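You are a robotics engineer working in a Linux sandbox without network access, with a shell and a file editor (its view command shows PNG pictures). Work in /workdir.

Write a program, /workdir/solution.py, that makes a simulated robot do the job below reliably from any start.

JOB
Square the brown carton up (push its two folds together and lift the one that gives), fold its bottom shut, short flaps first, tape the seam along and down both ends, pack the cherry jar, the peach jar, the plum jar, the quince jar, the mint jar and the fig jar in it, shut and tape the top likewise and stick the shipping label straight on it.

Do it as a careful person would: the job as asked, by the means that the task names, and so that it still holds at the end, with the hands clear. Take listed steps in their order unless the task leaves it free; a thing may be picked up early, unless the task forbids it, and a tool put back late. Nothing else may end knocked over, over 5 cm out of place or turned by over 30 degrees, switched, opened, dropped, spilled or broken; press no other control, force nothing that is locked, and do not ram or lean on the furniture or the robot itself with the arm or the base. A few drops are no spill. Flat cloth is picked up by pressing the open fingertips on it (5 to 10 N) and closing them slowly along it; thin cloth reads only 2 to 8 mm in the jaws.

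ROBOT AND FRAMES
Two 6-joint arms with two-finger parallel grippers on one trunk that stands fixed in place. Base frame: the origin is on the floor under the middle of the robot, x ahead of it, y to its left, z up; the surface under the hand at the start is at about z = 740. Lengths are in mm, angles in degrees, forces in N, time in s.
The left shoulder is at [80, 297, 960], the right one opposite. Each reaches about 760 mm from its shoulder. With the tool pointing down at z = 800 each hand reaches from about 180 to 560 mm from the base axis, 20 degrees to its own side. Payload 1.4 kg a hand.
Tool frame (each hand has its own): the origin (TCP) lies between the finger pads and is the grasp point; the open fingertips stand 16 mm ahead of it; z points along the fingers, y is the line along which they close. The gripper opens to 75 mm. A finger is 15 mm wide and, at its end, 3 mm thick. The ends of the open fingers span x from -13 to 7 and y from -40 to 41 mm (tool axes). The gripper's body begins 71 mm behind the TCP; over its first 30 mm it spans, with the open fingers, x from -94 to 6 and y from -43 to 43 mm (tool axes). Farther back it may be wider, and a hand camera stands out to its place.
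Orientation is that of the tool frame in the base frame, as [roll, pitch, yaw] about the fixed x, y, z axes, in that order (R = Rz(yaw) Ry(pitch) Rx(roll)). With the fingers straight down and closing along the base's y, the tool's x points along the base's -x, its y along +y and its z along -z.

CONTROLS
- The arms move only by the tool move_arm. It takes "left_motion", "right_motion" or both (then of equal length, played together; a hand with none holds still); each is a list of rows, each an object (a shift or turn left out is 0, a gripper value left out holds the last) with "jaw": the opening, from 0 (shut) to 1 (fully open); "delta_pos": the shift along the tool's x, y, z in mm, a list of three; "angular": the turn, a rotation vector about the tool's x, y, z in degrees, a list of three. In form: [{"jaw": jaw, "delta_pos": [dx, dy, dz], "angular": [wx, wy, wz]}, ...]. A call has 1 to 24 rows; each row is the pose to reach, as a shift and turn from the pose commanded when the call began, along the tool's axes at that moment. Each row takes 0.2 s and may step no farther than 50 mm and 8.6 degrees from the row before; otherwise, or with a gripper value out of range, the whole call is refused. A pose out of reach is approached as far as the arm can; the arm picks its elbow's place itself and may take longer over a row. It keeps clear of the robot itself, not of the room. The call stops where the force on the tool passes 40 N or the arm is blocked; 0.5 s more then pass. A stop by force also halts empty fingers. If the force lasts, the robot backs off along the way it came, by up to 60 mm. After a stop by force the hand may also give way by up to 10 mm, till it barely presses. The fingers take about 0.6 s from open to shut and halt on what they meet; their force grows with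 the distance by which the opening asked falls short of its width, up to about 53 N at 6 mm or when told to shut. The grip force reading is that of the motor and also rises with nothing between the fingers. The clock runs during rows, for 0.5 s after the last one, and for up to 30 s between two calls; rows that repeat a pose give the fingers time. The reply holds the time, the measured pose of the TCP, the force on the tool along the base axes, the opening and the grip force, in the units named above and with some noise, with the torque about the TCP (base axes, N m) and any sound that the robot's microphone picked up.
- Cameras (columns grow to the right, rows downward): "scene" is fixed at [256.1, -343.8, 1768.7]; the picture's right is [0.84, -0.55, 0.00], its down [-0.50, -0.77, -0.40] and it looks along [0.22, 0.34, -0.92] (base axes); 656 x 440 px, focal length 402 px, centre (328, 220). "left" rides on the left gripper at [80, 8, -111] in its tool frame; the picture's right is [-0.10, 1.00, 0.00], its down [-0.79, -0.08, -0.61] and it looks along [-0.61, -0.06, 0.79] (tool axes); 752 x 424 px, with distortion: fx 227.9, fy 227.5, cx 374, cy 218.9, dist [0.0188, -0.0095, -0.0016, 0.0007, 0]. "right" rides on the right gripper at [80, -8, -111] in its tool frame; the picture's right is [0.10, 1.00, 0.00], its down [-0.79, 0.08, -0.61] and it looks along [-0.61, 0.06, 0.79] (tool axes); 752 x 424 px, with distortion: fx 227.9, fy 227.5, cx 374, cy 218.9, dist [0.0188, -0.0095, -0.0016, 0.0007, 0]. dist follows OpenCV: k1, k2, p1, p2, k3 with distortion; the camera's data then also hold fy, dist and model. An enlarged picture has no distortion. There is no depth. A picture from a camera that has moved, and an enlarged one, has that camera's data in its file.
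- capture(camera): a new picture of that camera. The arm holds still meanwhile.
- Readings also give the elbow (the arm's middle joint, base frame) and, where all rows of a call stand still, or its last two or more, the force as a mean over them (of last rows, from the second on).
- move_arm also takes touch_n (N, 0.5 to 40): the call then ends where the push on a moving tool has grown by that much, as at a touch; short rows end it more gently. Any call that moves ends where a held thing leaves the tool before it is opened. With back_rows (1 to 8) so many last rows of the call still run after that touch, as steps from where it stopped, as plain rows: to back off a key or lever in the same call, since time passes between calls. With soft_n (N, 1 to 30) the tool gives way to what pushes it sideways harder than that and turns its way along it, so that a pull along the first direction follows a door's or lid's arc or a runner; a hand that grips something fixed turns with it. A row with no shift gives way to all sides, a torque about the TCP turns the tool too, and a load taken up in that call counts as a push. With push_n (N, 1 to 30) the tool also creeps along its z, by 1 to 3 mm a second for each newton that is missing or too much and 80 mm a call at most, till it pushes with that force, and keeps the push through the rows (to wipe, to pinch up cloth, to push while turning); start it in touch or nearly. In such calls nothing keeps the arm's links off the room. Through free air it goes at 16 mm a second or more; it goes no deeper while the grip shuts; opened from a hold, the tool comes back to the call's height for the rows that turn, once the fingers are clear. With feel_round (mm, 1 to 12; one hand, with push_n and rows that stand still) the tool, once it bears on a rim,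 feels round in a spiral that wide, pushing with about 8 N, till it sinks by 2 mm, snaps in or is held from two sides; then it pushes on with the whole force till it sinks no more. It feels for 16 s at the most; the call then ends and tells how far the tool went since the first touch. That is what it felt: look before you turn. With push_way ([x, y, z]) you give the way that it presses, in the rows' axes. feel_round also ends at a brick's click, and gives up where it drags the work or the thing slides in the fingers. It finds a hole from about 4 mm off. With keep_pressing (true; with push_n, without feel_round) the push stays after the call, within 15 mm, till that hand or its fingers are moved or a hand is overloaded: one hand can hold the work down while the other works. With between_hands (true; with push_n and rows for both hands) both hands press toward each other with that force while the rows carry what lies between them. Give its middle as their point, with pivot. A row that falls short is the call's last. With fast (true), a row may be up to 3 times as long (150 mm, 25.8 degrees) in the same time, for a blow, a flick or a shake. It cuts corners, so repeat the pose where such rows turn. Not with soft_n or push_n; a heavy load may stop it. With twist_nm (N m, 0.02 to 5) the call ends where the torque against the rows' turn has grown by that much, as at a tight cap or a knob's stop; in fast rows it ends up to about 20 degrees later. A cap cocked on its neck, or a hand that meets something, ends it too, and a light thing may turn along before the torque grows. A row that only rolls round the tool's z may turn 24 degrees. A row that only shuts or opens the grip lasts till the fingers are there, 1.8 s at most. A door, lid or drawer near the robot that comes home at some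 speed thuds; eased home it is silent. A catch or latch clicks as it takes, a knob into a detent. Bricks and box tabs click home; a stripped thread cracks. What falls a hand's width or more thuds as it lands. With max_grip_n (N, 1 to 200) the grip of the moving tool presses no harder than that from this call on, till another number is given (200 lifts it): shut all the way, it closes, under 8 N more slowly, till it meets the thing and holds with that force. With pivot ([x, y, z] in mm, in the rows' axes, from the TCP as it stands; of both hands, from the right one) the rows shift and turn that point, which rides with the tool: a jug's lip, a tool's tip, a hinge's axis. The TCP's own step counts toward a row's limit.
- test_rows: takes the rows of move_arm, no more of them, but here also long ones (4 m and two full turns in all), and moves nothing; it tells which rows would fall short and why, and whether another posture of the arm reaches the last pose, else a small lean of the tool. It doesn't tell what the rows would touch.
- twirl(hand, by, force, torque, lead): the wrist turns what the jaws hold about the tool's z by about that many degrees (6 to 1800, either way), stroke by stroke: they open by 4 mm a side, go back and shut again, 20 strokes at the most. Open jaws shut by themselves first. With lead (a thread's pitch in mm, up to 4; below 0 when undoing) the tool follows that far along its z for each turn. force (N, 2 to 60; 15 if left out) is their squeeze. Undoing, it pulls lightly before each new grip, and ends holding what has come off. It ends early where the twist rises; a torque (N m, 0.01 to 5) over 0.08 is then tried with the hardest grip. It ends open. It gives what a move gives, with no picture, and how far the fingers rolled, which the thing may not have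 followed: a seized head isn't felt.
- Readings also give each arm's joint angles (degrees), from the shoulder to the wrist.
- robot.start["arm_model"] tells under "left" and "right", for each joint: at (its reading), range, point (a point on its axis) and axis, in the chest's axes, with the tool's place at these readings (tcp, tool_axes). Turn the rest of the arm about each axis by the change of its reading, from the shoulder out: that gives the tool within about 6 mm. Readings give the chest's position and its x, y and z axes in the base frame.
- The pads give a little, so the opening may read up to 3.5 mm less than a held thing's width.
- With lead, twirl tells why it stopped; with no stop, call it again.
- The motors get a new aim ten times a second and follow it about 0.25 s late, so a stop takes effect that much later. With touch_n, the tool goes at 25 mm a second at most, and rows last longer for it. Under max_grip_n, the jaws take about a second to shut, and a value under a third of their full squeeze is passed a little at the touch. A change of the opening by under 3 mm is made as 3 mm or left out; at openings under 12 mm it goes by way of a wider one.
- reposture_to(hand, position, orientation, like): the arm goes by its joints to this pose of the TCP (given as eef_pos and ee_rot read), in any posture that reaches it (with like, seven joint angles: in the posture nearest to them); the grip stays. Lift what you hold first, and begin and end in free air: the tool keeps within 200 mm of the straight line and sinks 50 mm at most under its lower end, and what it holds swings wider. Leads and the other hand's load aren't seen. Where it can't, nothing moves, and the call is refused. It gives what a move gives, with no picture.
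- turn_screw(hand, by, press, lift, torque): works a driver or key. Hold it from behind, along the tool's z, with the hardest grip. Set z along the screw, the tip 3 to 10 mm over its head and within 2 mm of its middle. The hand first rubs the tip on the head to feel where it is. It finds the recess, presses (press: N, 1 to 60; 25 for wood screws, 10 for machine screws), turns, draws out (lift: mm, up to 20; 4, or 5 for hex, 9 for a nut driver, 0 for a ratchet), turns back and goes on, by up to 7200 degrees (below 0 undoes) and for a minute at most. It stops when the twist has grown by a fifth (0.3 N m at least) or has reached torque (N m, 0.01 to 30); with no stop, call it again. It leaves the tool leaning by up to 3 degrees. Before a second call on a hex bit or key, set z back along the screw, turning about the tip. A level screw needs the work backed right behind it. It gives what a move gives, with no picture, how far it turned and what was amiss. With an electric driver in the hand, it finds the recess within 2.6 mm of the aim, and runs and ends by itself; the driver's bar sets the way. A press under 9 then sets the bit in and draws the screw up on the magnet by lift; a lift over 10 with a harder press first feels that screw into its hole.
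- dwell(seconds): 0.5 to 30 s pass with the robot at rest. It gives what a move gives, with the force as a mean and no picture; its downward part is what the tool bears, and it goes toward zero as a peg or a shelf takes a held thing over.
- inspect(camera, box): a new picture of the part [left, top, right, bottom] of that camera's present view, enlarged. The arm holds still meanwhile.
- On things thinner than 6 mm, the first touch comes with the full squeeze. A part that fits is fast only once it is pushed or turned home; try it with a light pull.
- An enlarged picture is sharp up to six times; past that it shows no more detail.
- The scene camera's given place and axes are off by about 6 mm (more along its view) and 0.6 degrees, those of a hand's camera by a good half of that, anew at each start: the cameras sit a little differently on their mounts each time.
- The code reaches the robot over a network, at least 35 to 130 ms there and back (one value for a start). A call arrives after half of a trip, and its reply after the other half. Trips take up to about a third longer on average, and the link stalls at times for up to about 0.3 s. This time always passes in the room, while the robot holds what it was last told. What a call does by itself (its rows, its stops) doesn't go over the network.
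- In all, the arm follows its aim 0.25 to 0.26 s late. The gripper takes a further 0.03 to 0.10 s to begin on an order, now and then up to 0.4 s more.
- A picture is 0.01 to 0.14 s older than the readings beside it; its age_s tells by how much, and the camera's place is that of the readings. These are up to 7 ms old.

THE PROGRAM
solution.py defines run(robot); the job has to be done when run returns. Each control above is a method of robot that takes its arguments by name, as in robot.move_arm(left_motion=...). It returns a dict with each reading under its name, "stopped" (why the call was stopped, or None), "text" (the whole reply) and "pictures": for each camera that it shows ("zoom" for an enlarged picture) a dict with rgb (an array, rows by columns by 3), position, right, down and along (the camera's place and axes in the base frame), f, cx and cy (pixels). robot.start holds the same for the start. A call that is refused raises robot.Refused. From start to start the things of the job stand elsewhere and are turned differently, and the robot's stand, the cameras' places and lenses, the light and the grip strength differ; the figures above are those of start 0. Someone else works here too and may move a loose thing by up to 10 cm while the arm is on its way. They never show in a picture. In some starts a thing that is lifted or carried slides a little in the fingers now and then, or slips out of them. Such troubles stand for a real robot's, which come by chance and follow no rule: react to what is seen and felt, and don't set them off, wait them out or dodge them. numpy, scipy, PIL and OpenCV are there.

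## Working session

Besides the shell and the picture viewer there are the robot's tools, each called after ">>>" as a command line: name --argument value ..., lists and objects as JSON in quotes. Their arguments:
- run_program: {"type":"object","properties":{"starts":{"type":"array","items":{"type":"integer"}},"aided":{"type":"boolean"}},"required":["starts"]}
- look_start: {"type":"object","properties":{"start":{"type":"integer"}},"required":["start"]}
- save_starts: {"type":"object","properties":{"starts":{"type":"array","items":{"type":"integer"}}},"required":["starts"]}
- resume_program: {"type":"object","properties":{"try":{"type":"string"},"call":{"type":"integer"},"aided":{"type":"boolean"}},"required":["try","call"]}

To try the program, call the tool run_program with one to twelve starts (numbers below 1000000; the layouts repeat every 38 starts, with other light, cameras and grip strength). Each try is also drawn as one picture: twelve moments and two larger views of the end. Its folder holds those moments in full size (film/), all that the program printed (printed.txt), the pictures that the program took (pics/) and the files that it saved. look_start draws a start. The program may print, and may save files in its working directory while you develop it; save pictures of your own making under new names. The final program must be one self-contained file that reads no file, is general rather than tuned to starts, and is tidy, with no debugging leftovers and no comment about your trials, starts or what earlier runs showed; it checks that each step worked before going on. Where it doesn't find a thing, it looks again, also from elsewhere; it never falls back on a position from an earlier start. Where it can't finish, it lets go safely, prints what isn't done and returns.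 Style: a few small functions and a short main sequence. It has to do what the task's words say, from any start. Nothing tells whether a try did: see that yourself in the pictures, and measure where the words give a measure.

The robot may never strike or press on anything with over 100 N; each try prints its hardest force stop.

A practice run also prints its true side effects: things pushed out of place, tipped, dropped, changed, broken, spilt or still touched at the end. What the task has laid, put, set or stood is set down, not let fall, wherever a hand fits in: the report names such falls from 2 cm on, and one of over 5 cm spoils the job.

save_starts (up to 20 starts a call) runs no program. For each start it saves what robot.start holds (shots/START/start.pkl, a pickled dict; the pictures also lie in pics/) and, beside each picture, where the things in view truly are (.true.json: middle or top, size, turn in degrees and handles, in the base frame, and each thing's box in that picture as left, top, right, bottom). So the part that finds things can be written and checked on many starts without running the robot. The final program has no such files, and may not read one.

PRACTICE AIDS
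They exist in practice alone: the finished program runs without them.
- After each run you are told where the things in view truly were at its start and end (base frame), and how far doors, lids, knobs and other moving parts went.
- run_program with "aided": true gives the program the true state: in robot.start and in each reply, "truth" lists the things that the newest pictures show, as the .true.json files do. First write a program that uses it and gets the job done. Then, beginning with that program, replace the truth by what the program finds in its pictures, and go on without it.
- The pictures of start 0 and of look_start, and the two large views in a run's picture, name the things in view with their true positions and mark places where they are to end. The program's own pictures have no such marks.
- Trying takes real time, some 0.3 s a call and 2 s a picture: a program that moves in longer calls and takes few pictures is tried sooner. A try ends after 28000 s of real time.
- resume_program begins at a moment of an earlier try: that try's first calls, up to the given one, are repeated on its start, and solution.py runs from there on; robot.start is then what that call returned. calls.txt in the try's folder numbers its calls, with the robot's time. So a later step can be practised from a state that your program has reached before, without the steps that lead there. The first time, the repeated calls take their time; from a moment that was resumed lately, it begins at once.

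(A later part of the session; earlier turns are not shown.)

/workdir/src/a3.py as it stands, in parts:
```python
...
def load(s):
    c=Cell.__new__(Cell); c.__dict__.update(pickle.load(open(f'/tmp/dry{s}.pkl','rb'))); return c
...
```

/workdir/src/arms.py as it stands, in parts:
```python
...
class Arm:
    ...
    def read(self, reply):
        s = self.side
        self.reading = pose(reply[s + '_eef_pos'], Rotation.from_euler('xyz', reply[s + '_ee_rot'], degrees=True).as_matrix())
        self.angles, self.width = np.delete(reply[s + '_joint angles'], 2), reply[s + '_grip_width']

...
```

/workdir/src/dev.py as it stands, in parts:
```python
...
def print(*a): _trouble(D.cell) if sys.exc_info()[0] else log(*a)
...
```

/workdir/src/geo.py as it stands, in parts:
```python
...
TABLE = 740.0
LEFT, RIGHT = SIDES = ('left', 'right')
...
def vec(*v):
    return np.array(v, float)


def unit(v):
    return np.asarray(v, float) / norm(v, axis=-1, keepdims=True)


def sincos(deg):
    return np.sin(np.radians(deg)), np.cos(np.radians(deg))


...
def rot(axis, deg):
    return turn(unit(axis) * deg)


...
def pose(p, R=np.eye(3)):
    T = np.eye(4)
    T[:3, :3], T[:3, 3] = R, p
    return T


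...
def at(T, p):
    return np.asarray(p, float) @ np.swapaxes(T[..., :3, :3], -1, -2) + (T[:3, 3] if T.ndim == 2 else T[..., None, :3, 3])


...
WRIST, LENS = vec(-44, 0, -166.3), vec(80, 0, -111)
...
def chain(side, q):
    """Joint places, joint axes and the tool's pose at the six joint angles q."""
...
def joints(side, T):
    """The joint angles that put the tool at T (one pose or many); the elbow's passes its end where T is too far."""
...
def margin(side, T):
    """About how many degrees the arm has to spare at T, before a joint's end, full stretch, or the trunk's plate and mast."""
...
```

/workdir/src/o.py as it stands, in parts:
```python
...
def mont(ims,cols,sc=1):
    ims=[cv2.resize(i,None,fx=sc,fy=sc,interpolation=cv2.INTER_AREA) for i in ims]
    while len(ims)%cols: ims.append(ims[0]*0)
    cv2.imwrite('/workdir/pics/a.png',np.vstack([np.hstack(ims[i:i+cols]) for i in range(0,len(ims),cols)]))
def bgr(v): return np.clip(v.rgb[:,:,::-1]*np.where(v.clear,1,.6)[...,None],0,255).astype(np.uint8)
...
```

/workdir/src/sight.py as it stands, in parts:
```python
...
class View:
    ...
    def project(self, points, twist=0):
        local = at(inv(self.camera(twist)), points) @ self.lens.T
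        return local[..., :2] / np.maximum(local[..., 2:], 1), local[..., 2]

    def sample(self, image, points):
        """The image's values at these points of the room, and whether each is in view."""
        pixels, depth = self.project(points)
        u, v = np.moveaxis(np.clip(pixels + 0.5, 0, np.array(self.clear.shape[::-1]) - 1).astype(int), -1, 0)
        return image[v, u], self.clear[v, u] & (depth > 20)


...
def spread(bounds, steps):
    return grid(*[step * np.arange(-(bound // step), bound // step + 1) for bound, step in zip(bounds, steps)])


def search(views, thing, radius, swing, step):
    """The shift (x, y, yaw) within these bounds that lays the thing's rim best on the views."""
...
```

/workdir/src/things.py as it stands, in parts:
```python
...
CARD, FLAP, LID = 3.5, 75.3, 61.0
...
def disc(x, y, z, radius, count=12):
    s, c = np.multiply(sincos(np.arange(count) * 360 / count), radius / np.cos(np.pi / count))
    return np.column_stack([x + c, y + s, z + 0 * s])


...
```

```bash
cd /workdir/runs; for s in 7 12 19; do echo == $s; ls 097_start$s | tr '\n' ' '; echo; cut -c1-260 097_start$s/log.txt | head -40; done; cat ../src/dev.py
```

```text
== 7
calls.txt fail.jpg film film.png log.txt mark0.pkl mark1.pkl mark99.pkl pics printed.txt refind.pkl solution.py stops.txt tr1.jpg tr2.jpg tr3.jpg tr4.jpg v1_0.jpg v1_1.jpg v1_2.jpg v1_3.jpg v2_0.jpg v2_1.jpg v2_2.jpg v2_3.jpg v3_0.jpg v3_1.jpg v3_2.jpg v3_3.jpg v4_0.jpg v4_1.jpg v4_2.jpg v4_3.jpg views.pkl 
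== 0 survey call 0 t 0
 c [434 -3 4] b [630 -19 -0] g [409 -256 12] l [529 -470 17] edge 181 [[306.0, 439.0], [463.0, 489.0], [318.0, 224.0], [535.0, 222.0], [343.0, 330.0], [509.0, 408.0]]
== 1 clear_jars call 47 t 95
tr the jar is not in the fingers
 [120] STOP ["left hand out of reach, approached as far as the arm can: row 6 (row 6: the arm would meet the robot's body; short by 5.0 mm and 2.0 degrees)"]
 [123] STOP ["left hand out of reach, approached as far as the arm can: row 1 (row 1: the arm would meet the robot's body; short by 8.0 mm and 7.0 degrees)"]
TROUBLE 1 a pose was not reached check:337 < travel:942 < clear_jars:2135
 [125] | l [266 283 868] off [-0 -0 -0] P[0 -0 -0] w0.0 | r [257 -249 1112] off [-0 -0 -0] P[-0 0 0] w0.0
 [126] tr1 est [434 -3 4 178 0 0 0 0] sup [] bbf:0 fbf:0 ftf:-0 lbf:0 ltf:0 lw:2
 [128] STOP ["left hand out of reach, approached as far as the arm can: row 1 (row 1: the arm would meet the robot's body; short by 12.0 mm and 1.0 degrees)"]
 [132] STOP ["left hand out of reach, approached as far as the arm can: row 1 (row 1: the arm would meet the robot's body; short by 34.0 mm and 4.0 degrees)"]
TROUBLE 2 a pose was not reached check:337 < travel:942 < rest:949 < see_carton:1070
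 [134] | l [266 283 871] off [-0 -0 -0] P[-1 1 1] w0.0 | r [257 -248 1112] off [-0 -0 -0] P[0 0 -0] w0.0
 [135] tr2 est [434 -3 4 178 0 0 0 0] sup [] bbf:0 fbf:0 ftf:-0 lbf:0 ltf:0 lw:2
 [137] STOP ["left hand out of reach, approached as far as the arm can: row 1 (row 1: the arm would meet the robot's body; short by 13.0 mm and 1.0 degrees)"]
 [141] STOP ["left hand out of reach, approached as far as the arm can: row 1 (row 1: the arm would meet the robot's body; short by 35.0 mm and 4.0 degrees)"]
TROUBLE 3 a pose was not reached check:337 < travel:942 < rest:949 < see_carton:1070
 [143] | l [267 284 872] off [-0 -0 -0] P[-0 0 0] w0.0 | r [257 -248 1112] off [-0 -0 -0] P[0 0 -1] w0.0
 [144] tr3 est [434 -3 4 178 0 0 0 0] sup [] bbf:0 fbf:0 ftf:-0 lbf:0 ltf:0 lw:2
 [146] STOP ["left hand out of reach, approached as far as the arm can: row 1 (row 1: the arm would meet the robot's body; short by 14.0 mm and 1.0 degrees)"]
 [151] STOP ["left hand out of reach, approached as far as the arm can: row 1 (row 1: the arm would meet the robot's body; short by 6.0 mm and 6.0 degrees)"]
 [156] STOP ["left hand out of reach, approached as far as the arm can: row 1 (row 1: the arm would meet the robot's body; short by 13.0 mm and 7.0 degrees)"]
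TROUBLE 4 a pose was not reached check:337 < travel:942 < clear_jars:2135
 [158] | l [268 284 875] off [-0 -0 -0] P[0 -0 -0] w0.0 | r [281 -230 1068] off [-0 -0 -0] P[-0 -0 0] w0.0
 [159] tr4 est [432 0 4 178 0 0 0 0] sup [0.95] fbf:0 ftf:-0 lbf:0 ltf:0 lw:2 rbf:-0
FAILED AssertionError() 
 [159] | l [268 284 875] off [-0 -0 -0] P[0 -0 -0] w0.0 | r [281 -230 1068] off [-0 -0 -0] P[-0 -0 0] w0.0
 [160] fail est [432 0 4 178 0 0 0 0] sup [0.95] fbf:0 ftf:-0 lbf:0 ltf:0 lw:2 rbf:-0
== 12
calls.txt fail.jpg film film.png log.txt mark0.pkl mark1.pkl mark99.pkl pics printed.txt refind.pkl solution.py stops.txt tr1.jpg tr2.jpg tr3.jpg tr4.jpg v1_0.jpg v1_1.jpg v1_2.jpg v1_3.jpg v2_0.jpg v2_1.jpg v2_2.jpg v2_3.jpg v3_0.jpg v3_1.jpg v3_2.jpg v3_3.jpg v4_0.jpg v4_1.jpg v4_2.jpg v4_3.jpg views.pkl 
== 0 survey call 0 t 0
 c [353 75 -27] b [671 71 -0] g [455 -238 -2] l [380 -436 -19] edge 187 [[350.0, 364.0], [486.0, 334.0], [248.0, 205.0], [402.0, 475.0], [534.0, 476.0], [245.0, 313.0]]
== 1 clear_jars call 47 t 95
 [129] STOP ["left hand out of reach, approached as far as the arm can: row 7 (row 7: the arm would meet the robot's body; short by 3.0 mm and 3.0 degrees)"]
 [132] STOP ["left hand out of reach, approached as far as the arm can: row 1 (row 1: the arm would meet the robot's body; short by 11.0 mm and 5.0 degrees)"]
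TROUBLE 1 a pose was not reached check:337 < travel:942 < clear_jars:2135
 [134] | l [212 263 876] off [-0 -0 -0] P[-0 0 0] w0.0 | r [283 -224 1073] off [-0 -0 -0] P[-0 0 0] w0.0
 [135] tr1 est [353 75 -27 178 0 0 0 0] sup [] bbf:0 bw:178 fbf:0 ftf:0 lbf:0 ltf:0 lw:2 rbf:-0
 [162] STOP ["left hand out of reach, approached as far as the arm can: row 4 (row 4: the arm would meet the robot's body; short by 9.0 mm and 4.0 degrees)"]
 [165] STOP ["left hand out of reach, approached as far as the arm can: row 1 (row 1: the arm would meet the robot's body; short by 12.0 mm and 8.0 degrees)"]
TROUBLE 2 a pose was not reached check:337 < travel:942 < clear_jars:2135
 [167] | l [237 269 884] off [-0 -0 -0] P[0 -0 -0] w0.0 | r [281 -230 1069] off [-0 -0 -0] P[0 0 -1] w0.0
 [168] tr2 est [354 74 -27 178 0 0 0 0] sup [0.93] bbf:0 bw:178 fbf:0 lbf:0 ltf:0 lw:2 rbf:-0
 [195] STOP ["left hand out of reach, approached as far as the arm can: row 4 (row 4: the arm would meet the robot's body; short by 9.0 mm and 4.0 degrees)"]
 [198] STOP ["left hand out of reach, approached as far as the arm can: row 1 (row 1: the arm would meet the robot's body; short by 13.0 mm and 8.0 degrees)"]
TROUBLE 3 a pose was not reached check:337 < travel:942 < clear_jars:2135
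 [200] | l [239 269 885] off [-0 -0 -0] P[-0 0 0] w0.0 | r [281 -230 1068] off [-0 -0 -0] P[-1 -0 1] w0.0
 [201] tr3 est [354 73 -27 178 0 0 0 0] sup [0.93, 0.94] bbf:0 bw:178 fbf:0 lbf:0 ltf:0 lw:2 rbf:-0
 [228] STOP ["left hand out of reach, approached as far as the arm can: row 4 (row 4: the arm would meet the robot's body; short by 8.0 mm and 4.0 degrees)"]
 [231] STOP ["left hand out of reach, approached as far as the arm can: row 1 (row 1: the arm would meet the robot's body; short by 12.0 mm and 8.0 degrees)"]
TROUBLE 4 a pose was not reached check:337 < travel:942 < clear_jars:2135
 [233] | l [237 270 884] off [-0 -0 -0] P[-0 -0 -0] w0.0 | r [280 -229 1069] off [-0 -0 -0] P[-0 -0 1] w0.0
 [234] tr4 est [354 74 -27 178 0 0 0 0] sup [0.93, 0.94, 0.93] bbf:0 bw:178 fbf:0 lbf:0 ltf:0 lw:2 rbf:-0
FAILED AssertionError() 
 [234] | l [237 270 884] off [-0 -0 -0] P[-0 -0 -0] w0.0 | r [280 -229 1069] off [-0 -0 -0] P[-0 -0 1] w0.0
 [235] fail est [354 74 -27 178 0 0 0 0] sup [0.93, 0.94, 0.93] bbf:0 bw:178 fbf:0 lbf:0 ltf:0 lw:2 rbf:-0
== 19
calls.txt fail.jpg film film.png log.txt mark0.pkl mark1.pkl mark99.pkl pics printed.txt refind.pkl solution.py stops.txt tr1.jpg tr2.jpg tr3.jpg tr4.jpg v1_0.jpg v1_1.jpg v1_2.jpg v1_3.jpg v2_0.jpg v2_1.jpg v2_2.jpg v2_3.jpg v3_0.jpg v3_1.jpg v3_2.jpg v3_3.jpg v4_0.jpg v4_1.jpg v4_2.jpg v4_3.jpg views.pkl 
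== 0 survey call 0 t 0
 c [359 -53 34] b [618 -51 15] g [478 -347 -1] l [350 -540 24] edge 185 [[432.0, 210.0], [364.0, 385.0], [439.0, 306.0], [553.0, 304.0], [219.0, 357.0], [312.0, 258.0]]
== 1 clear_jars call 47 t 95
tr the left hand cannot reach its work
 put jar l [437 308 0] -> [405 545 50] w 48.6
 [99] STOP ["left hand out of reach, approached as far as the arm can: row 5 (row 5: the arm would meet the robot's body; short by 11.0 mm and 0.0 degrees)"]
 [101] STOP ["left hand out of reach, approached as far as the arm can: row 1 (row 1: the arm would meet the robot's body; short by 25.0 mm and 1.0 degrees)"]
tr a pose was not reached
 [146] STOP ["left hand out of reach, approached as far as the arm can: row 3 (row 3: the arm would meet the robot's body; short by 5.0 mm and 2.0 degrees)"]
 [149] STOP ["left hand out of reach, approached as far as the arm can: row 1 (row 1: the arm would meet the robot's body; short by 14.0 mm and 6.0 degrees)"]
TROUBLE 1 a pose was not reached check:337 < travel:942 < clear_jars:2135
 [151] | l [175 403 883] off [-0 -0 -0] P[-0 -0 -1] w0.0 | r [258 -248 1109] off [-0 -0 -0] P[-0 -0 1] w0.0
 [152] tr1 est [359 -53 34 178 0 0 0 0] sup [] bbf:0 bw:178 fbf:0 ftf:0 ltf:0 lw:2
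 [190] STOP ["left hand out of reach, approached as far as the arm can: row 7 (row 7: the arm would meet the robot's body; short by 6.0 mm and 6.0 degrees)"]
 [193] STOP ["left hand out of reach, approached as far as the arm can: row 1 (row 1: the arm would meet the robot's body; short by 6.0 mm and 7.0 degrees)"]
TROUBLE 2 a pose was not reached check:337 < travel:942 < clear_jars:2135
 [195] | l [156 363 878] off [-0 -0 -0] P[1 -0 -1] w0.0 | r [281 -230 1069] off [-0 -0 -0] P[-0 -0 0] w0.0
 [196] tr2 est [358 -53 34 178 0 0 0 0] sup [0.99] bbf:0 bw:178 fbf:0 lbf:0 ltf:0 lw:2
 [235] STOP ["left hand out of reach, approached as far as the arm can: row 7 (row 7: the arm would meet the robot's body; short by 6.0 mm and 6.0 degrees)"]
 [238] STOP ["left hand out of reach, approached as far as the arm can: row 1 (row 1: the arm would meet the robot's body; short by 6.0 mm and 7.0 degrees)"]
TROUBLE 3 a pose was not reached check:337 < travel:942 < clear_jars:2135
 [240] | l [156 363 879] off [-0 -0 -0] P[-1 0 1] w0.0 | r [283 -230 1070] off [-0 -0 -0] P[-0 -0 1] w0.0
 [241] tr3 est [358 -53 34 178 0 0 0 0] sup [0.99, 0.99] bbf:0 bw:178 fbf:0 lbf:0 ltf:0 lw:2
 [280] STOP ["left hand out of reach, approached as far as the arm can: row 6 (row 6: the arm would meet the robot's body; short by 3.0 mm and 3.0 degrees)"]
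 [283] STOP ["left hand out of reach, approached as far as the arm can: row 1 (row 1: the arm would meet the robot's body; short by 5.0 mm and 7.0 degrees)"]
TROUBLE 4 a pose was not reached check:337 < travel:942 < clear_jars:2135
 [285] | l [156 365 878] off [-0 -0 -0] P[-1 0 1] w0.0 | r [282 -229 1070] off [-0 -0 -0] P[-0 -0 1] w0.0
 [286] tr4 est [359 -53 34 178 0 0 0 0] sup [0.99, 0.99, 1.0] bbf:0 bw:178 fbf:0 lbf:0 ltf:0 lw:2
FAILED AssertionError() 
 [286] | l [156 365 878] off [-0 -0 -0] P[-1 0 1] w0.0 | r [282 -229 1070] off [-0 -0 -0] P[-0 -0 1] w0.0
 [287] fail est [359 -53 34 178 0 0 0 0] sup [0.99, 0.99, 1.0] bbf:0 bw:178 fbf:0 lbf:0 ltf:0 lw:2

# ======== dev wrapper
import pickle, base64, sys, traceback, types, zlib, io, time as _time
np.set_printoptions(precision=1, suppress=True, linewidth=220)
RIPS = 0; TRIES = 4; D = types.SimpleNamespace(n=0, now={}, scene=None, shots=0, cell=None)
def log(*a):
    t = ' '.join(str(x) for x in a)
    for _ in range(3): t = t.replace('. ', ' ').replace('.]', ']').replace('  ', ' ').replace('[ ', '[')
    with open('log.txt', 'a') as f: f.write(t + '\n')
def truth(): return {t['name'].replace('brown carton ', ''): t for t in D.now.get('truth', [])}
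_call = Rig.call
def _c(self, name, **a):
    D.n += 1
    r = _call(self, name, **a)
    D.now.update({k: v for k, v in r.items() if k != 'pictures'})
    if 'heard' in r.get('text', ''):
        h = r['text'][r['text'].index('heard'):].split('\n')[0]
        if RIPS or 'rip' not in h or 'snap' in h: log(f'   [{D.n}] {h[:90]}')
    if r.get('stopped') or 'out of reach' in r.get('text', ''): log(f'   [{D.n}] STOP', (r['stopped'] or '')[:85], [l[:200] for l in r['text'].split('\n') if 'reach' in l]); open('stops.txt', 'a').write(f'[{D.n}] ' + r['text'] + '\n' + str({s: (A.lag().round(1), A.angles) for s, A in self.arm.items()}) + '\n')
    return r
Rig.call = _c
def show(tag='', sides=SIDES):
    out = f'   [{D.n}] {tag}'
    for s in sides:
        A = D.cell.arm[s]; T = A.true(); d = gap(A.goal, T); d[:3] = -A.behind()
        out += f' | {s[0]} {at(T, A.spot).round()} off {d[:3].round()} P{A.force().round()} w{A.width}'
    log(out)
def snap(name, P=None, r=230, cam='scene'):
    if P is None: p = D.cell.call('capture', camera=cam)['pictures'][cam]
    else:
        sc = D.scene; d = np.asarray(P, float) - sc['position']; z = d @ sc['along']
        u, v, h = sc['cx'] + sc['f'] * (d @ sc['right']) / z, sc['cy'] + sc['f'] * (d @ sc['down']) / z, r * sc['f'] / z
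        p = D.cell.call('inspect', camera='scene', box=[int(x) for x in (max(0, u - 1.49 * h), max(0, v - h), min(655, u + 1.49 * h), min(439, v + h))])['pictures']['zoom']
    cv2.imwrite(f'{name}.jpg', p['rgb'][:, :, ::-1])
NOM = {'left wall': (111.5,0,0), 'right wall': (-111.5,0,0), 'front wall': (0,-76.5,0), 'back wall': (0,76.5,0)}
for _w in list(NOM):
    for _e, _s in (('top', 1), ('bottom', -1)): NOM[_w.split()[0] + f' {_e} flap'] = NOM[_w][:2] + (_s * (42 if _w[0] in 'lr' else 46),)
def box(name):
    c = D.cell.room.carton; snap(name, vec(*c.state[:2], 830)); t = truth(); out = ''
    if 'brown carton' in t: t['front wall'] = t['brown carton']
    ks = [k for k in NOM if k in t]
    if len(ks) > 3 and c.state[3] < 172:
        a = np.array([NOM[k] for k in ks], float); b = np.array([t[k]['pivot' if 'flap' in k else 'centre'] for k in ks])
        Rm = Rotation.align_vectors(b - b.mean(0), a - a.mean(0))[0].as_matrix(); p = b.mean(0) - Rm @ a.mean(0)
        out = f'true {p.round()} az {wrapped(bearing(Rm[:, 1]) - 90 + 45, 180) - 45:.0f} up {Rm[2, 2]:.2f}'
    log(f'   [{D.n}] {name}', 'est', c.state[:8].round(), 'sup', getattr(D, 'sup', [])[-3:], out, ' '.join(sorted(''.join(w[0] for w in k.split()) + ':%.0f' % v['now'] for k, v in t.items() if 'now' in v)))
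_view = Cell.view
def _v(self, side):
    v = _view(self, side); D.views = (getattr(D, 'views', []) + [v])[-4:]; return v
Cell.view = _v
def dump_views(name):
    for k, v in enumerate(getattr(D, 'views', [])):
        im = np.clip(v.rgb[:, :, ::-1] * np.where(v.clear, 1, .6)[..., None], 0, 255).astype(np.uint8)
        for t in D.cell.room.things():
            o = Outline(v, t, t.state, 7)
            if o.shown.any():
                u, z = v.project(o.points)
                for j in np.flatnonzero(o.shown & (z > 20)): cv2.circle(im, tuple(np.clip(u[j], -9, 2000).round().astype(int).tolist()), 1, (0, 255, 0) if o.rim[j] else (255, 255, 0), -1)
        cv2.imwrite(f'{name}{k}.jpg', im)
class _P(pickle.Pickler):
    def persistent_id(self, o):
        return o.__name__ if isinstance(o, type) and o.__name__ in globals() and globals()[o.__name__] is o and o.__module__ == Cell.__module__ else None
class _U(pickle.Unpickler):
    def persistent_load(self, n): return globals()[n]
def mark(k):
    f = io.BytesIO(); _P(f).dump(({a: b for a, b in D.cell.__dict__.items() if a != 'robot'}, D.scene, D.n)); open(f'mark{k}.pkl', 'wb').write(f.getvalue())
_best = Cell.best_place
def _b(self, spots, *a, **k):
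    r = _best(self, spots, *a, **k); D.plans = getattr(D, 'plans', []) + [(len(spots) == 1, r)]; return r
Cell.best_place = _b
def _wrap(name, before=None, after=None):
    f = globals()[name]
    def g(*a, **k):
        if before: before(*a, **k)
        r = f(*a, **k)
        if after: after(r, *a, **k)
        return r
    g.__name__ = name; globals()[name] = g
_wrap('plan_shift', after=lambda r, *a, **k: r[0] and log('   shift', r[0].__name__, ''.join(s[0] for s in r[1]), D.cell.room.carton.state[:3].round(), 'to', r[2].round(), 'ease %.0f' % r[3]))
_wrap('bring', after=lambda r, *a, **k: log('   at', D.cell.room.carton.state[:3].round(), 'ease %.0f' % [p for p in D.plans if p[0]][-1][1][1]))
_wrap('put', before=lambda cell, side, place: log('   put', cell.arm[side].thing.name, side[0], cell.arm[side].thing.state.round(), '->', np.round(place), 'w', cell.arm[side].width))
_wrap('likelier', after=lambda r, views, carton, flaps, bend: log('   likelier', flaps, bend, round(r)))
_wrap('check_gun', after=lambda r, cell: _gun(cell))
def _gun(cell):
    a = cell.arm[RIGHT]; t = truth().get('red tape gun'); d = t and 'handles' in t and (a.true() @ inv(a.grip))[:3, :3].T @ (vec(*t['centre']) - t['handles'][0])
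    log('   gun in hand', cell.fit[0].round(1), round(cell.fit[1], 2), 'rest pitch', t and 'handles' in t and np.round(-np.degrees(np.arctan2(d[2], d[0])), 1), t and 'handles' in t and at(inv(a.true() @ inv(a.grip)), t['handles'][0]).round())
def _keep(v):
    return dict({k: getattr(v, k) for k in ('tool', 'faults', 'mount', 'lens')}, side=v.arm.side, fault=v.arm.fault, clear=zlib.compress(np.packbits(v.clear)), at=v.at)
_vi = View.__init__
def _vinit(self, arm, other, picture): _vi(self, arm, other, picture); self.at = picture['position']
View.__init__ = _vinit
_refind = refind
def refind(views, thing, wide=False):
    before = thing.state.copy(); r = _refind(views, thing, wide); D.sup = getattr(D, 'sup', []) + [round(float(r), 2)]
    with open('refind.pkl', 'ab') as f: pickle.dump(dict(n=D.n, by=traceback.extract_stack()[-2].name, name=thing.name, axes=getattr(thing, 'axes', None), before=before, after=thing.state.copy(), found=r, truth=truth(), views=[_keep(v) for v in views]), f)
    return r
def _trouble(cell):
    e = sys.exc_info(); D.k = getattr(D, 'k', 0) + 1
    log('TROUBLE', D.k, str(e[1])[:50], ' < '.join(f'{f.name}:{f.lineno}' for f in traceback.extract_tb(e[2])[:0:-1] if f.name not in ('g', '_m', 'move', 'go', 'grip', 'press'))); show(); box(f'tr{D.k}'); dump_views(f'v{D.k}_')
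    any(w in str(e[1]) for w in ('jar', 'gun', 'held', 'label')) and log('   truth', {k.split()[0 if 'jar' in k else -1]: np.round(v['centre']).tolist() for k, v in truth().items() if ('jar' in k or 'gun' in k or 'label' in k) and 'centre' in v})
def print(*a): _trouble(D.cell) if sys.exc_info()[0] else log(*a)
def run(robot):
    cell = D.cell = Cell(robot); first = 0
    if STATE and robot.start['time_s'] > 1:
        sts = [(k, *_U(io.BytesIO(zlib.decompress(base64.b64decode(b)))).load()) for k, b in STATE.values()]
        first, st, D.scene, D.n = min(sts, key=lambda e: sum(norm(gap(e[1]['arm'][s].reading, cell.arm[s].reading)) for s in SIDES)); cell.__dict__.update(st); cell.room.kept = cell.room.kept or []; cell.room.carton.__dict__.setdefault('else_forms', [])
    else: D.scene = {k: v for k, v in robot.start['pictures']['scene'].items() if k != 'rgb'}
    for k, step in list(enumerate(STEPS))[first:LAST + 1]:
        mark(k); t0 = _time.process_time(); log(f'== {k} {step.__name__} call {D.n} t {D.now.get("time_s", 0):.0f}')
        try:
            step = globals()[step.__name__]
            assert attempt(cell, step, TRIES)
        except Exception as e:
            log('FAILED', repr(e), ' < '.join(f'{f.name}:{f.lineno}' for f in traceback.extract_tb(sys.exc_info()[2])[:0:-1])); show(); box('fail'); mark(99); return
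        if k > 2: box(f's{k}')
        if k == 0: r = cell.room; log('   c', r.carton.state[:3].round(), 'b', r.board and r.board.state.round(), 'g', r.gun.state.round(), 'l', r.label.state.round(), 'edge', round(400 - r.inland(vec(400, 0, 0))), [j.state[:2].round().tolist() for j in r.jars])
    mark(LAST + 1); log(f'== {LAST + 1} end call {D.n} t {D.now.get("time_s", 0):.0f}')
```

```bash
cd /workdir/src; cat > /tmp/t1.py <<'E'
from o import *
import re
for s in (7,12,19):
    t=open(f'/workdir/runs/097_start{s}/stops.txt').read()
    for blk in re.split(r'\n(?=\[\d+\] )',t)[:4]:
        g=lambda k: np.array(eval(re.search(k+r': (\[.*?\])',blk).group(1)))
        T=pose(g('left_eef_pos'),Rotation.from_euler('xyz',g('left_ee_rot'),degrees=True).as_matrix())
        q=joints(LEFT,T); P,A,_=chain(LEFT,q)
        print(s,blk[:6],T[:3,3].round(),q.round(),'m',margin(LEFT,T).round(1),'wrist',at(T,WRIST).round(),'lens',at(T,LENS).round(),'j4',P[3].round(),'elb',P[2].round())
    f=open(f'/workdir/runs/097_start{s}/views.pkl','rb'); vs=[]
    try:
        while 1: vs.append(pickle.load(f))
    except EOFError: pass
    print(len(vs),[v['tag'] for v in vs])
    T={}
    for v in vs: T.update({k:x for k,x in v['truth'].items() if 'jar' in k})
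    for k,x in T.items(): print(k,{a:b for a,b in x.items() if a not in ('box','name')})
E
python3 -c "exec(open('/tmp/t1.py').read())" | cut -c1-250
```

```text
7 [120]  [269. 290. 881.] [-26. -22. 154.  26.  57.  16.] m -0.0 wrist [ 214.  376. 1020.] lens [151. 279. 949.] j4 [ 189.  363. 1088.] elb [ -12.  264. 1204.]
7 [123]  [270. 290. 881.] [-26. -22. 154.  26.  57.  16.] m -0.2 wrist [ 215.  376. 1019.] lens [152. 279. 948.] j4 [ 189.  364. 1088.] elb [ -11.  265. 1205.]
7 [128]  [271. 291. 883.] [-26. -22. 153.  26.  57.  16.] m 0.4 wrist [ 215.  376. 1021.] lens [152. 280. 950.] j4 [ 189.  364. 1090.] elb [ -13.  264. 1204.]
7 [132]  [270. 291. 884.] [-26. -22. 153.  27.  57.  16.] m 0.5 wrist [ 215.  377. 1022.] lens [152. 280. 950.] j4 [ 189.  364. 1090.] elb [ -13.  264. 1204.]
9 [(np.int64(70), 48), (np.int64(0), 72), (0, 45), (np.int64(-70), 48), (np.int64(0), 72), (0, 45), (np.int64(70), 48), (np.int64(0), 72), (0, 45)]
cherry jar {'centre': [334.0, 207.0, 765.0], 'size': [50.0, 50.0, 61.0], 'yaw': 3.0, 'tilt': 90, 'foot_top_z': [730.0, 800.0]}
peach jar {'centre': [472.0, 509.0, 765.0], 'size': [50.0, 50.0, 61.0], 'yaw': 57.0, 'tilt': 90, 'foot_top_z': [738.0, 793.0]}
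plum jar {'centre': [369.0, 344.0, 765.0], 'size': [50.0, 50.0, 61.0], 'yaw': 151.0, 'tilt': 90, 'foot_top_z': [736.0, 794.0]}
quince jar {'centre': [524.0, 385.0, 765.0], 'size': [50.0, 50.0, 61.0], 'yaw': 165.0, 'tilt': 90, 'foot_top_z': [736.0, 794.0]}
mint jar {'centre': [302.0, 521.0, 770.0], 'size': [50.0, 50.0, 61.0], 'yaw': -134.0, 'tilt': 0, 'foot_top_z': [740.0, 801.0]}
fig jar {'centre': [542.0, 199.0, 768.0], 'size': [50.0, 50.0, 61.0], 'yaw': 157.0, 'tilt': 82, 'foot_top_z': [731.0, 806.0]}
12 [129]  [212. 264. 886.] [-24. -27. 153.  46.  61.  23.] m 13.7 wrist [ 192.  360. 1028.] lens [121. 251. 987.] j4 [ 182.  355. 1101.] elb [ -31.  259. 1195.]
12 [132]  [213. 264. 886.] [-25. -27. 153.  46.  61.  23.] m 13.7 wrist [ 192.  361. 1027.] lens [121. 252. 987.] j4 [ 182.  356. 1101.] elb [ -30.  259. 1196.]
12 [162]  [236. 271. 894.] [-17. -11. 139.  51.  62.   1.] m 15.3 wrist [ 254.  358. 1042.] lens [144. 296. 992.] j4 [ 253.  358. 1116.] elb [  33.  292. 1220.]
12 [165]  [237. 271. 894.] [-17. -11. 139.  51.  62.   1.] m 15.1 wrist [ 254.  358. 1042.] lens [144. 296. 991.] j4 [ 253.  358. 1116.] elb [  32.  292. 1219.]
36 [(np.int64(70), 48), (np.int64(-30), 72), (0, 45), (np.int64(70), 48), (np.int64(-30), 72), (0, 45), (np.int64(-70), 48), (np.int64(30), 72), (0, 45), (np.int64(70), 48), (np.int64(0), 72), (0, 45), (np.int64(-70), 48), (np.int64(30), 72), (0, 45)
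cherry jar {'centre': [503.0, 383.0, 765.0], 'size': [50.0, 50.0, 61.0], 'yaw': -14.0, 'tilt': 90, 'foot_top_z': [730.0, 800.0]}
peach jar {'centre': [259.0, 337.0, 765.0], 'size': [50.0, 50.0, 61.0], 'yaw': 180.0, 'tilt': 90, 'foot_top_z': [732.0, 799.0]}
plum jar {'centre': [256.0, 187.0, 770.0], 'size': [50.0, 50.0, 61.0], 'yaw': -33.0, 'tilt': 77, 'foot_top_z': [735.0, 804.0]}
quince jar {'centre': [386.0, 492.0, 765.0], 'size': [50.0, 50.0, 61.0], 'yaw': -119.0, 'tilt': 90, 'foot_top_z': [731.0, 799.0]}
mint jar {'centre': [518.0, 501.0, 765.0], 'size': [50.0, 50.0, 61.0], 'yaw': 50.0, 'tilt': 90, 'foot_top_z': [730.0, 800.0]}
fig jar {'centre': [361.0, 348.0, 765.0], 'size': [50.0, 50.0, 61.0], 'yaw': 17.0, 'tilt': 90, 'foot_top_z': [730.0, 800.0]}
19 [99] t [228. 367. 815.] [-34.  -4. 149.  34.  90.  64.] m 10.9 wrist [220. 409. 982.] lens [239. 287. 926.] j4 [ 219.  409. 1056.] elb [  63.  302. 1224.]
19 [101]  [229. 367. 815.] [-35.  -4. 149.  33.  90.  64.] m 10.6 wrist [219. 409. 981.] lens [239. 287. 925.] j4 [ 217.  409. 1055.] elb [  63.  302. 1223.]
19 [146]  [182. 408. 895.] [-64.  -8. 136.  57.  67.  -4.] m 18.6 wrist [ 151.  486. 1045.] lens [ 107.  365. 1001.] j4 [ 153.  492. 1119.] elb [  52.  285. 1221.]
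19 [149]  [182. 408. 895.] [-64.  -8. 136.  57.  67.  -4.] m 18.7 wrist [ 150.  487. 1045.] lens [ 107.  366. 1001.] j4 [ 153.  492. 1119.] elb [  53.  285. 1221.]
60 [(np.int64(-70), 48), (np.int64(0), 72), (0, 45), (np.int64(70), 48), (np.int64(-30), 72), (0, 45), (np.int64(-70), 48), (np.int64(-30), 72), (0, 45), (np.int64(70), 48), (np.int64(-30), 72), (0, 45), (np.int64(70), 48), (np.int64(-30), 72), (0, 4
cherry jar {'centre': [317.0, 230.0, 765.0], 'size': [50.0, 50.0, 61.0], 'yaw': 11.0, 'tilt': 90, 'foot_top_z': [740.0, 790.0]}
peach jar {'centre': [417.0, 545.0, 770.0], 'size': [50.0, 50.0, 61.0], 'yaw': 172.0, 'tilt': 0, 'foot_top_z': [740.0, 801.0]}
plum jar {'centre': [226.0, 360.0, 770.0], 'size': [50.0, 50.0, 61.0], 'yaw': 113.0, 'tilt': 0, 'foot_top_z': [740.0, 801.0]}
quince jar {'centre': [371.0, 416.0, 765.0], 'size': [50.0, 50.0, 61.0], 'yaw': 0.0, 'tilt': 90, 'foot_top_z': [740.0, 790.0]}
mint jar {'centre': [433.0, 184.0, 765.0], 'size': [50.0, 50.0, 61.0], 'yaw': 170.0, 'tilt': 90, 'foot_top_z': [730.0, 800.0]}
fig jar {'centre': [560.0, 334.0, 765.0], 'size': [50.0, 50.0, 61.0], 'yaw': -164.0, 'tilt': 90, 'foot_top_z': [738.0, 792.0]}
```

```bash
cd /workdir/src; cat > /tmp/lv.py <<'E'
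from o import *
class V(View):
    def __init__(s,d): s.rgb=d['rgb'].astype('f4'); s.clear=d['clear']; s.cam=d['cam']; s.lens=d['lens']; s.d=d
    def camera(s,twist=0): return s.cam
def load(s):
    f=open(f'/workdir/runs/097_start{s}/views.pkl','rb'); vs=[]
    try:
        while 1: vs.append(V(pickle.load(f)))
    except EOFError: pass
    return vs
def crop(v,p,r=45,k=2):
    u,z=v.project(vec(*p)); 
    return cv2.resize(cv2.getRectSubPix(bgr(v),(2*r,2*r),tuple(u.tolist())),None,fx=k,fy=k,interpolation=cv2.INTER_CUBIC)
E
cat > /tmp/t1.py <<'E'
exec(open('/tmp/lv.py').read())
ims=[]
for s in (7,12,19):
    vs=load(s)[:15]
    for k,v in enumerate(vs):
        j=v.d['jars'][k//3]; t=min((x for n,x in v.d['truth'].items() if 'jar' in n),key=lambda x:norm(vec(*x['centre'][:2])-j[:2]))
        ims.append(crop(v,t['centre']))
mont(ims,9,.85)
E
python3 -c "exec(open('/tmp/t1.py').read())" | cut -c1-250
```

```text
(no output)
```

View /workdir/pics/a.png

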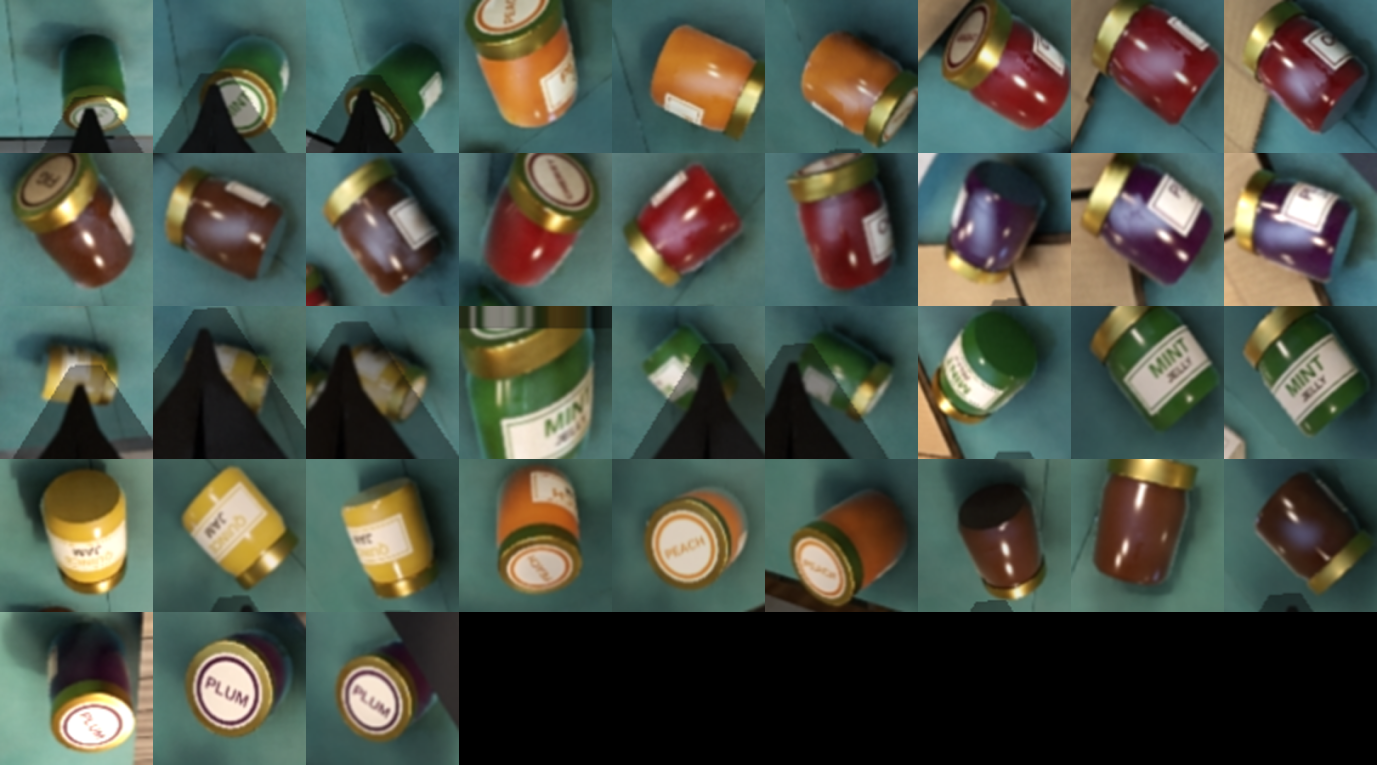

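```bash
cd /workdir/src; cat pack.py | sed -n 1,62p; grep -n "renew\|find_jars\|lid_scores\|likeliest_lid\|Jar\b" *.py | grep -v "^x\|^a[0-9]\|^dev"; cat > /tmp/t1.py <<'E'
exec(open('/tmp/lv.py').read())
FALLEN=pose((-30,0,25),rot(Y,90))
def foreign(view):
    r,g,b=view.rgb.transpose(2,0,1); total=r+g+b+20
    return np.clip(np.maximum((r-0.85*np.minimum(g,b))/total/0.04,((g-b)/total-0.12)/0.04),-1,1)
def lid_scores(views, spots, T=np.eye(4)):
    ring, tops = disc(0, 0, 0, 1) @ T[:3,:3].T, np.column_stack([spots, np.full(len(spots), TABLE)]) + at(T, LID*Z)
    borne = shown = 0
    for view in views:
        ray = view.camera()[:3, 3] - tops
        (inner, seen), (rim, also) = [view.sample(view.rgb, tops[:, None] + r * ring) for r in (11, 21)]
        signs = np.clip([(inner[..., 2] - rim[..., 2]) / (inner[..., 2] + rim[..., 2] + 20) / 0.18,
                         (rim[..., 0] - rim[..., 2]) / (rim.sum(-1) + 20) / 0.1 + 0.9,
                         (inner.min(-1) / (inner.max(-1) + 20) - 0.4) / 0.12], -1, 1).min(0)
        weight = (500 * np.maximum(ray @ T[:3,2],0) / norm(ray, axis=1) ** 2) ** 2 * (seen & also).all(1)
        borne, shown = borne + weight * (signs.mean(1) - 0.7 * signs.std(1)), shown + weight
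    return borne / (shown + 0.5)
def body_scores(views,spots,T):
    axis,centres=T[:3,2],np.column_stack([spots,np.full(len(spots),TABLE)])+at(T,30*Z)
    s,c=sincos(np.r_[0,0,0,180,180,180,30:151:30,210:331:30]); along=np.r_[-.6,0,.6,-.6,0,.6,[1]*5,[-1]*5]
    borne=shown=0
    for view in views:
        ray=view.camera()[:3,3]-centres
        aside=unit(np.cross(ray,axis)); rim=c[:,None]*aside[:,None]+s[:,None]*(np.sign(ray@axis)[:,None]*np.cross(aside,axis))[:,None]
        (inner,seen),(outer,also)=[view.sample(view.f,centres[:,None]+r*rim+h*along[:,None]*axis) for r,h in ((20,26),(29,35))]
        borne,shown=borne+(seen*also*(inner-outer)).sum(1)/2,shown+(seen*also).sum(1)
    return borne/(shown+4)
def best(views,c,Ts,R=40):
    spots=c+spread((R,R),(4,4)); sc=np.array([body_scores(views,spots,T) for T in Ts]); k,j=np.unravel_index(sc.argmax(),sc.shape)
    fine=spots[j]+spread((4,4),(1,1)); s2=body_scores(views,fine,Ts[k]); return k,fine[s2>=s2.max()-.05].mean(0),s2.max()
if __name__=='__main__':
  YAWS=np.arange(0,180,10); Ts=[pose((0,0,0),rot(Z,y))@FALLEN for y in YAWS]
  for s in (7,12,19):
    vs=load(s)[:15]
    for v in vs: v.f=foreign(v)
    for k in range(0,len(vs),3):
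        v=vs[k]; j=v.d['jars'][k//3]; t=min((x for n,x in v.d['truth'].items() if 'jar' in n),key=lambda x:norm(vec(*x['centre'][:2])-j[:2])); c=vec(*t['centre'][:2])
        print(s,t['name'],t['tilt'],t['yaw'])
        for views in ([vs[k]],[vs[k+1]],[vs[k+2]],vs[k:k+3]):
            i,p,sc=best(views,c,Ts); _,pu,su=best(views,c,[np.eye(4)])
            sp=c+spread((50,50),(3,3)); l=lid_scores(views,sp); near=p+spread((6,6),(2,2))
            print('   lie',YAWS[i],(p-c).round(),round(sc,2),'ends',[round(lid_scores(views,near,pose((0,0,0),rot(Z,YAWS[i]+e))@FALLEN).max(),2).item() for e in (0,180)],'up',(pu-c).round(),round(su,2),'lid',round(l.max(),2),'body there',body_scores(views,sp[l.argmax()]+spread((3,3),(1,1)),np.eye(4)).max().round(2))
E
time python3 -c "exec(open('/tmp/t1.py').read())" | cut -c1-250
```

```text
# ---------------------------------------------------------------- packing

SLOTS = [(row, end) for row in (1, -1) for end in (1, -1, 0)]


def into_slot(row, end, up=0, back=0):
    """The tool with a jar in a slot. A jar at an end goes in leaning, so that the hand clears the short flap, and rocks upright."""
    return pose((end * (45 - back), 39 * row, up - 39.7 - 4 * (end == 0)), rot(Y, -15 * end)) @ pose((25 * end, 0, 55), frame(-Z, row * Y))


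def way_in(row, end):
    over = [pose((35 * end, 39 * row, height), rot(Y, -lean) @ frame(-Z, row * Y)) for height, lean in ((192, 14), (115, 4 + 6 * end))]
    return over + [into_slot(row, end, 25, 12), into_slot(row, end, 8)]


PACK_NEEDS = [(LEFT, T) for slot in SLOTS for T in way_in(*slot)]


def pack_jar(cell, row, end):
    F, room = bring(cell, PACK_NEEDS, enough=2 if cell.room.packed else 7), cell.room
    jar = max(room.jars, key=lambda jar: min(jar_grip(cell, LEFT, jar, (0,))[1], 9) - jar.state[1] / 200)
    take(cell, LEFT, jar, lambda: jar_grip(cell, LEFT, jar, (0,))[0])
    way = [F @ T for T in way_in(row, end)]
    cell.travel(LEFT, way[0])
    confirm(cell)
    cell.go(LEFT, *way[1:], step=15)
    cell.go(LEFT, F @ into_slot(row, end, -1), step=4)
    cell.release(LEFT, (*at(F, (70 * end, 39 * row, 0))[:2], 0), 73 if end else 57)
    room.jars.remove(jar)
    room.packed.append(jar)
    cell.go(LEFT, F @ into_slot(row, end, 30), step=10)
    cell.go(LEFT, F @ into_slot(row, end, 45, 15), way[1], way[0])
    see_carton(cell)


def pack_jars(cell):
    while cell.room.jars:
        pack_jar(cell, *SLOTS[len(cell.room.packed)])


# ---------------------------------------------------------------- labelling

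SKEWS = (-60, -45, -30, -15, -1, 1, 15, 30, 45)
LABEL_PLACES = [placed(0, y, yaw, TOP) for y in (-38, 38) for yaw in (0, 180)]


def nip(x, z, skew, pitch=30):
    """The fingertips here, to hold the label's end by its faces. They point along x, turned by skew and down by pitch, with their broad backs trailing."""
    return held((x, 0, z), rot(Y, pitch) @ rot(Z, skew) @ frame(X, -np.sign(skew) * Y))


def peeling(skew, pitch):
    """The way under the label's free end, up to where that is pinched, and on till the label is off its feeder."""
    s, c = sincos(pitch)
    stops = (20 * s - 78, 20 * c + 58), (20 * s - 47.5, 20 * c + 56), (-19 - 20.8 * c, 75 + 20.8 * s), (-34, 115), (-32, 155), (-45, 200)
    return np.array([nip(x, z, skew, pitch) for x, z in stops])


def laying(skew):
    """The way that lays the drooping label down from its far end on, and then leaves it."""
fetch.py:9:        if cell.room.renew([view], thing):
fetch.py:55:    if isinstance(arm.thing, Jar) and cell.touch_down(side, T, (62, 56, 50)) > 56:
fetch.py:69:            cell.room.renew(views, jar, True)
main.py:36:        elif isinstance(arm.thing, Jar):
room.py:36:def lid_scores(views, spots):
room.py:92:    def likeliest_lid(self, views, spots, but=()):
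room.py:97:        spots = spots[lid_scores(views, spots).argmax()] + spread((5, 5), (1, 1))
room.py:98:        scores = lid_scores(views, spots)
room.py:101:    def find_jars(self, views, count):
room.py:103:            spot, score = self.likeliest_lid(views, self.SPOTS)
room.py:106:            self.jars.append(Jar((*spot, 0)))
room.py:108:    def renew(self, views, thing, hidden_stays=False):
room.py:113:            spot, score = self.likeliest_lid(views, thing.state[:2] + spread((radius, radius), (3, 3)), [thing])
sight.py:32:        own = [at(self.camera() @ inv(self.mount), part) for part in hand_parts(self.arm.width)[:3] + [self.arm.load] * isinstance(self.arm.thing, Jar)]
survey.py:62:        room.find_jars(views + close, 6)
things.py:62:class Jar(Thing):
7 mint jar 0 -134.0
   lie 100 [-20.  30.] 0.65 ends [0.0, 0.0] up [-18.  25.] 0.67 lid 0.01 body there -0.01
   lie 70 [-8. 22.] 0.61 ends [0.0, 0.0] up [-10.  16.] 0.64 lid 0.0 body there 0.0
   lie 50 [-3. 24.] 0.67 ends [0.0, 0.0] up [-7. 20.] 0.67 lid 0.0 body there 0.12
   lie 50 [-3. 23.] 0.64 ends [0.0, -0.47] up [-12.  17.] 0.64 lid 0.0 body there 0.0
7 peach jar 90 57.0
   lie 150 [-12.   5.] 0.8 ends [0.73, 0.0] up [-19.  11.] 0.74 lid 0.0 body there 0.05
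   lie 150 [-15.   7.] 0.8 ends [0.0, 0.0] up [-12.  -5.] 0.45 lid 0.0 body there 0.04
   lie 140 [-13.   9.] 0.8 ends [0.02, 0.0] up [-13.  22.] 0.41 lid 0.0 body there 0.17
   lie 150 [-14.   7.] 0.92 ends [0.6, 0.0] up [-20.  12.] 0.59 lid -0.21 body there 0.28
7 cherry jar 90 3.0
   lie 90 [-9.  7.] 0.7 ends [0.0, 0.52] up [-23.  -3.] 0.37 lid 0.0 body there 0.16
   lie 90 [-11.   1.] 0.6 ends [-0.0, 0.0] up [-21.   8.] 0.49 lid 0.05 body there 0.05
   lie 90 [-8. -1.] 0.54 ends [-0.02, 0.0] up [-1.  7.] 0.4 lid 0.1 body there 0.05
   lie 90 [-10.   0.] 0.65 ends [-0.02, 0.37] up [-8.  8.] 0.32 lid 0.0 body there 0.03
12 fig jar 90 17.0
   lie 110 [-2. -4.] 0.69 ends [0.0, 0.5] up [ -9. -12.] 0.53 lid 0.06 body there 0.05
   lie 100 [-0. -6.] 0.74 ends [0.03, 0.0] up [-8. -5.] 0.51 lid 0.0 body there 0.02
   lie 110 [-1.  1.] 0.8 ends [-0.0, 0.0] up [-20.  -5.] 0.41 lid 0.61 body there 0.09
   lie 110 [-2.  0.] 0.81 ends [0.04, 0.49] up [-8. -8.] 0.44 lid 0.08 body there 0.09
12 cherry jar 90 -14.0
   lie 70 [-0. -5.] 0.69 ends [0.0, 0.75] up [ -1. -10.] 0.67 lid 0.02 body there 0.06
   lie 80 [-4.  2.] 0.69 ends [0.0, 0.0] up [-5. 12.] 0.47 lid 0.0 body there 0.1
   lie 70 [-4. -1.] 0.8 ends [0.0, -0.04] up [-24.  -7.] 0.44 lid 0.0 body there 0.0
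   lie 80 [-2. -1.] 0.79 ends [0.0, 0.74] up [ -2. -12.] 0.5 lid -0.09 body there -0.04
12 plum jar 77 -33.0
   lie 20 [ 6. -5.] 0.41 ends [0.01, 0.0] up [  8. -18.] 0.26 lid 0.33 body there 0.11
   lie 100 [-6.  3.] 0.44 ends [0.0, 0.0] up [-12.   8.] 0.39 lid 0.21 body there 0.24
   lie 20 [10.  4.] 0.4 ends [0.0, 0.26] up [ 8. -8.] 0.3 lid 0.38 body there 0.07
   lie 20 [8. 2.] 0.34 ends [-0.0, 0.21] up [-10.   8.] 0.27 lid 0.01 body there 0.11
12 quince jar 90 -119.0
   lie 160 [ -5. -10.] 0.73 ends [0.0, 0.0] up [ 5. -4.] 0.67 lid 0.0 body there -0.1
   lie 20 [-0.  4.] 0.3 ends [0.0, 0.0] up [-12.  12.] 0.3 lid 0.0 body there 0.0
   lie 30 [ 3. 14.] 0.54 ends [0.0, 0.0] up [-5. 11.] 0.56 lid 0.0 body there 0.0
   lie 150 [-5. -5.] 0.75 ends [0.0, 0.0] up [7. 3.] 0.65 lid 0.0 body there -0.04
12 mint jar 90 50.0
   lie 150 [-5.  1.] 0.71 ends [0.0, 0.0] up [-5. -2.] 0.72 lid 0.22 body there 0.72
   lie 140 [-1. -6.] 0.67 ends [0.0, 0.0] up [ 8. -6.] 0.46 lid 0.0 body there 0.06
   lie 140 [-4. -4.] 0.69 ends [0.0, 0.0] up [ 1. 11.] 0.58 lid 0.0 body there 0.06
   lie 140 [-1. -3.] 0.86 ends [0.0, -0.0] up [-7.  2.] 0.53 lid 0.22 body there 0.53
19 mint jar 90 170.0
   lie 80 [-11.   4.] 0.65 ends [-0.76, 0.0] up [-9. 13.] 0.64 lid 0.48 body there 0.36
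   lie 80 [-12.  -0.] 0.8 ends [0.0, 0.0] up [-13.   8.] 0.49 lid 0.47 body there 0.4
   lie 80 [-11.   2.] 0.8 ends [0.0, 0.0] up [-36.   4.] 0.4 lid 0.23 body there 0.35
   lie 80 [-11.   0.] 0.86 ends [-0.76, 0.0] up [-11.   9.] 0.49 lid 0.03 body there 0.32
19 quince jar 90 0.0
   lie 90 [-7.  0.] 0.44 ends [0.0, -0.76] up [ -8. -10.] 0.41 lid 0.4 body there 0.31
   lie 90 [-8.  2.] 0.47 ends [0.0, 0.0] up [-13.  -7.] 0.44 lid 0.56 body there 0.34
   lie 90 [-8.  2.] 0.7 ends [0.0, -0.05] up [-4. -5.] 0.39 lid 0.45 body there 0.28
   lie 90 [-7.  2.] 0.61 ends [0.0, -0.74] up [-9. -7.] 0.44 lid 0.08 body there 0.31
19 peach jar 0 172.0
   lie 130 [ 3. -3.] 0.59 ends [0.26, 0.0] up [-4.  5.] 0.69 lid 0.79 body there 0.68
   lie 0 [-1.  4.] 0.55 ends [0.0, -0.08] up [-8.  4.] 0.58 lid 0.89 body there 0.58
   lie 30 [-2.  8.] 0.59 ends [0.0, -0.79] up [-10.   4.] 0.62 lid 0.76 body there 0.62
   lie 0 [-0.  5.] 0.52 ends [0.0, -0.53] up [-7.  5.] 0.7 lid 0.93 body there 0.7
19 fig jar 90 -164.0
   lie 110 [-7.  8.] 0.59 ends [0.0, -0.42] up [-16.  -1.] 0.34 lid 0.03 body there 0.33
   lie 100 [-9.  7.] 0.57 ends [0.0, 0.0] up [-13.  14.] 0.4 lid 0.05 body there -0.02
   lie 110 [-10.   5.] 0.8 ends [0.0, 0.0] up [-2. -5.] 0.47 lid 0.07 body there 0.34
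   lie 110 [-8.  6.] 0.74 ends [0.0, -0.5] up [-14.  13.] 0.36 lid 0.04 body there -0.01
19 plum jar 0 113.0
   lie 90 [-2. 18.] 0.39 ends [0.0, -0.29] up [-5. 13.] 0.36 lid 0.65 body there 0.15
   lie 80 [3. 0.] 0.49 ends [0.0, 0.0] up [-5.  1.] 0.64 lid 0.9 body there 0.63
   lie 90 [11.  5.] 0.53 ends [0.0, 0.0] up [-1.  3.] 0.57 lid 0.86 body there 0.52
   lie 0 [2. 3.] 0.39 ends [0.0, -0.06] up [-5.  3.] 0.5 lid 0.87 body there 0.5
real	0m4.624s
user	0m4.295s
sys	0m0.459s
```

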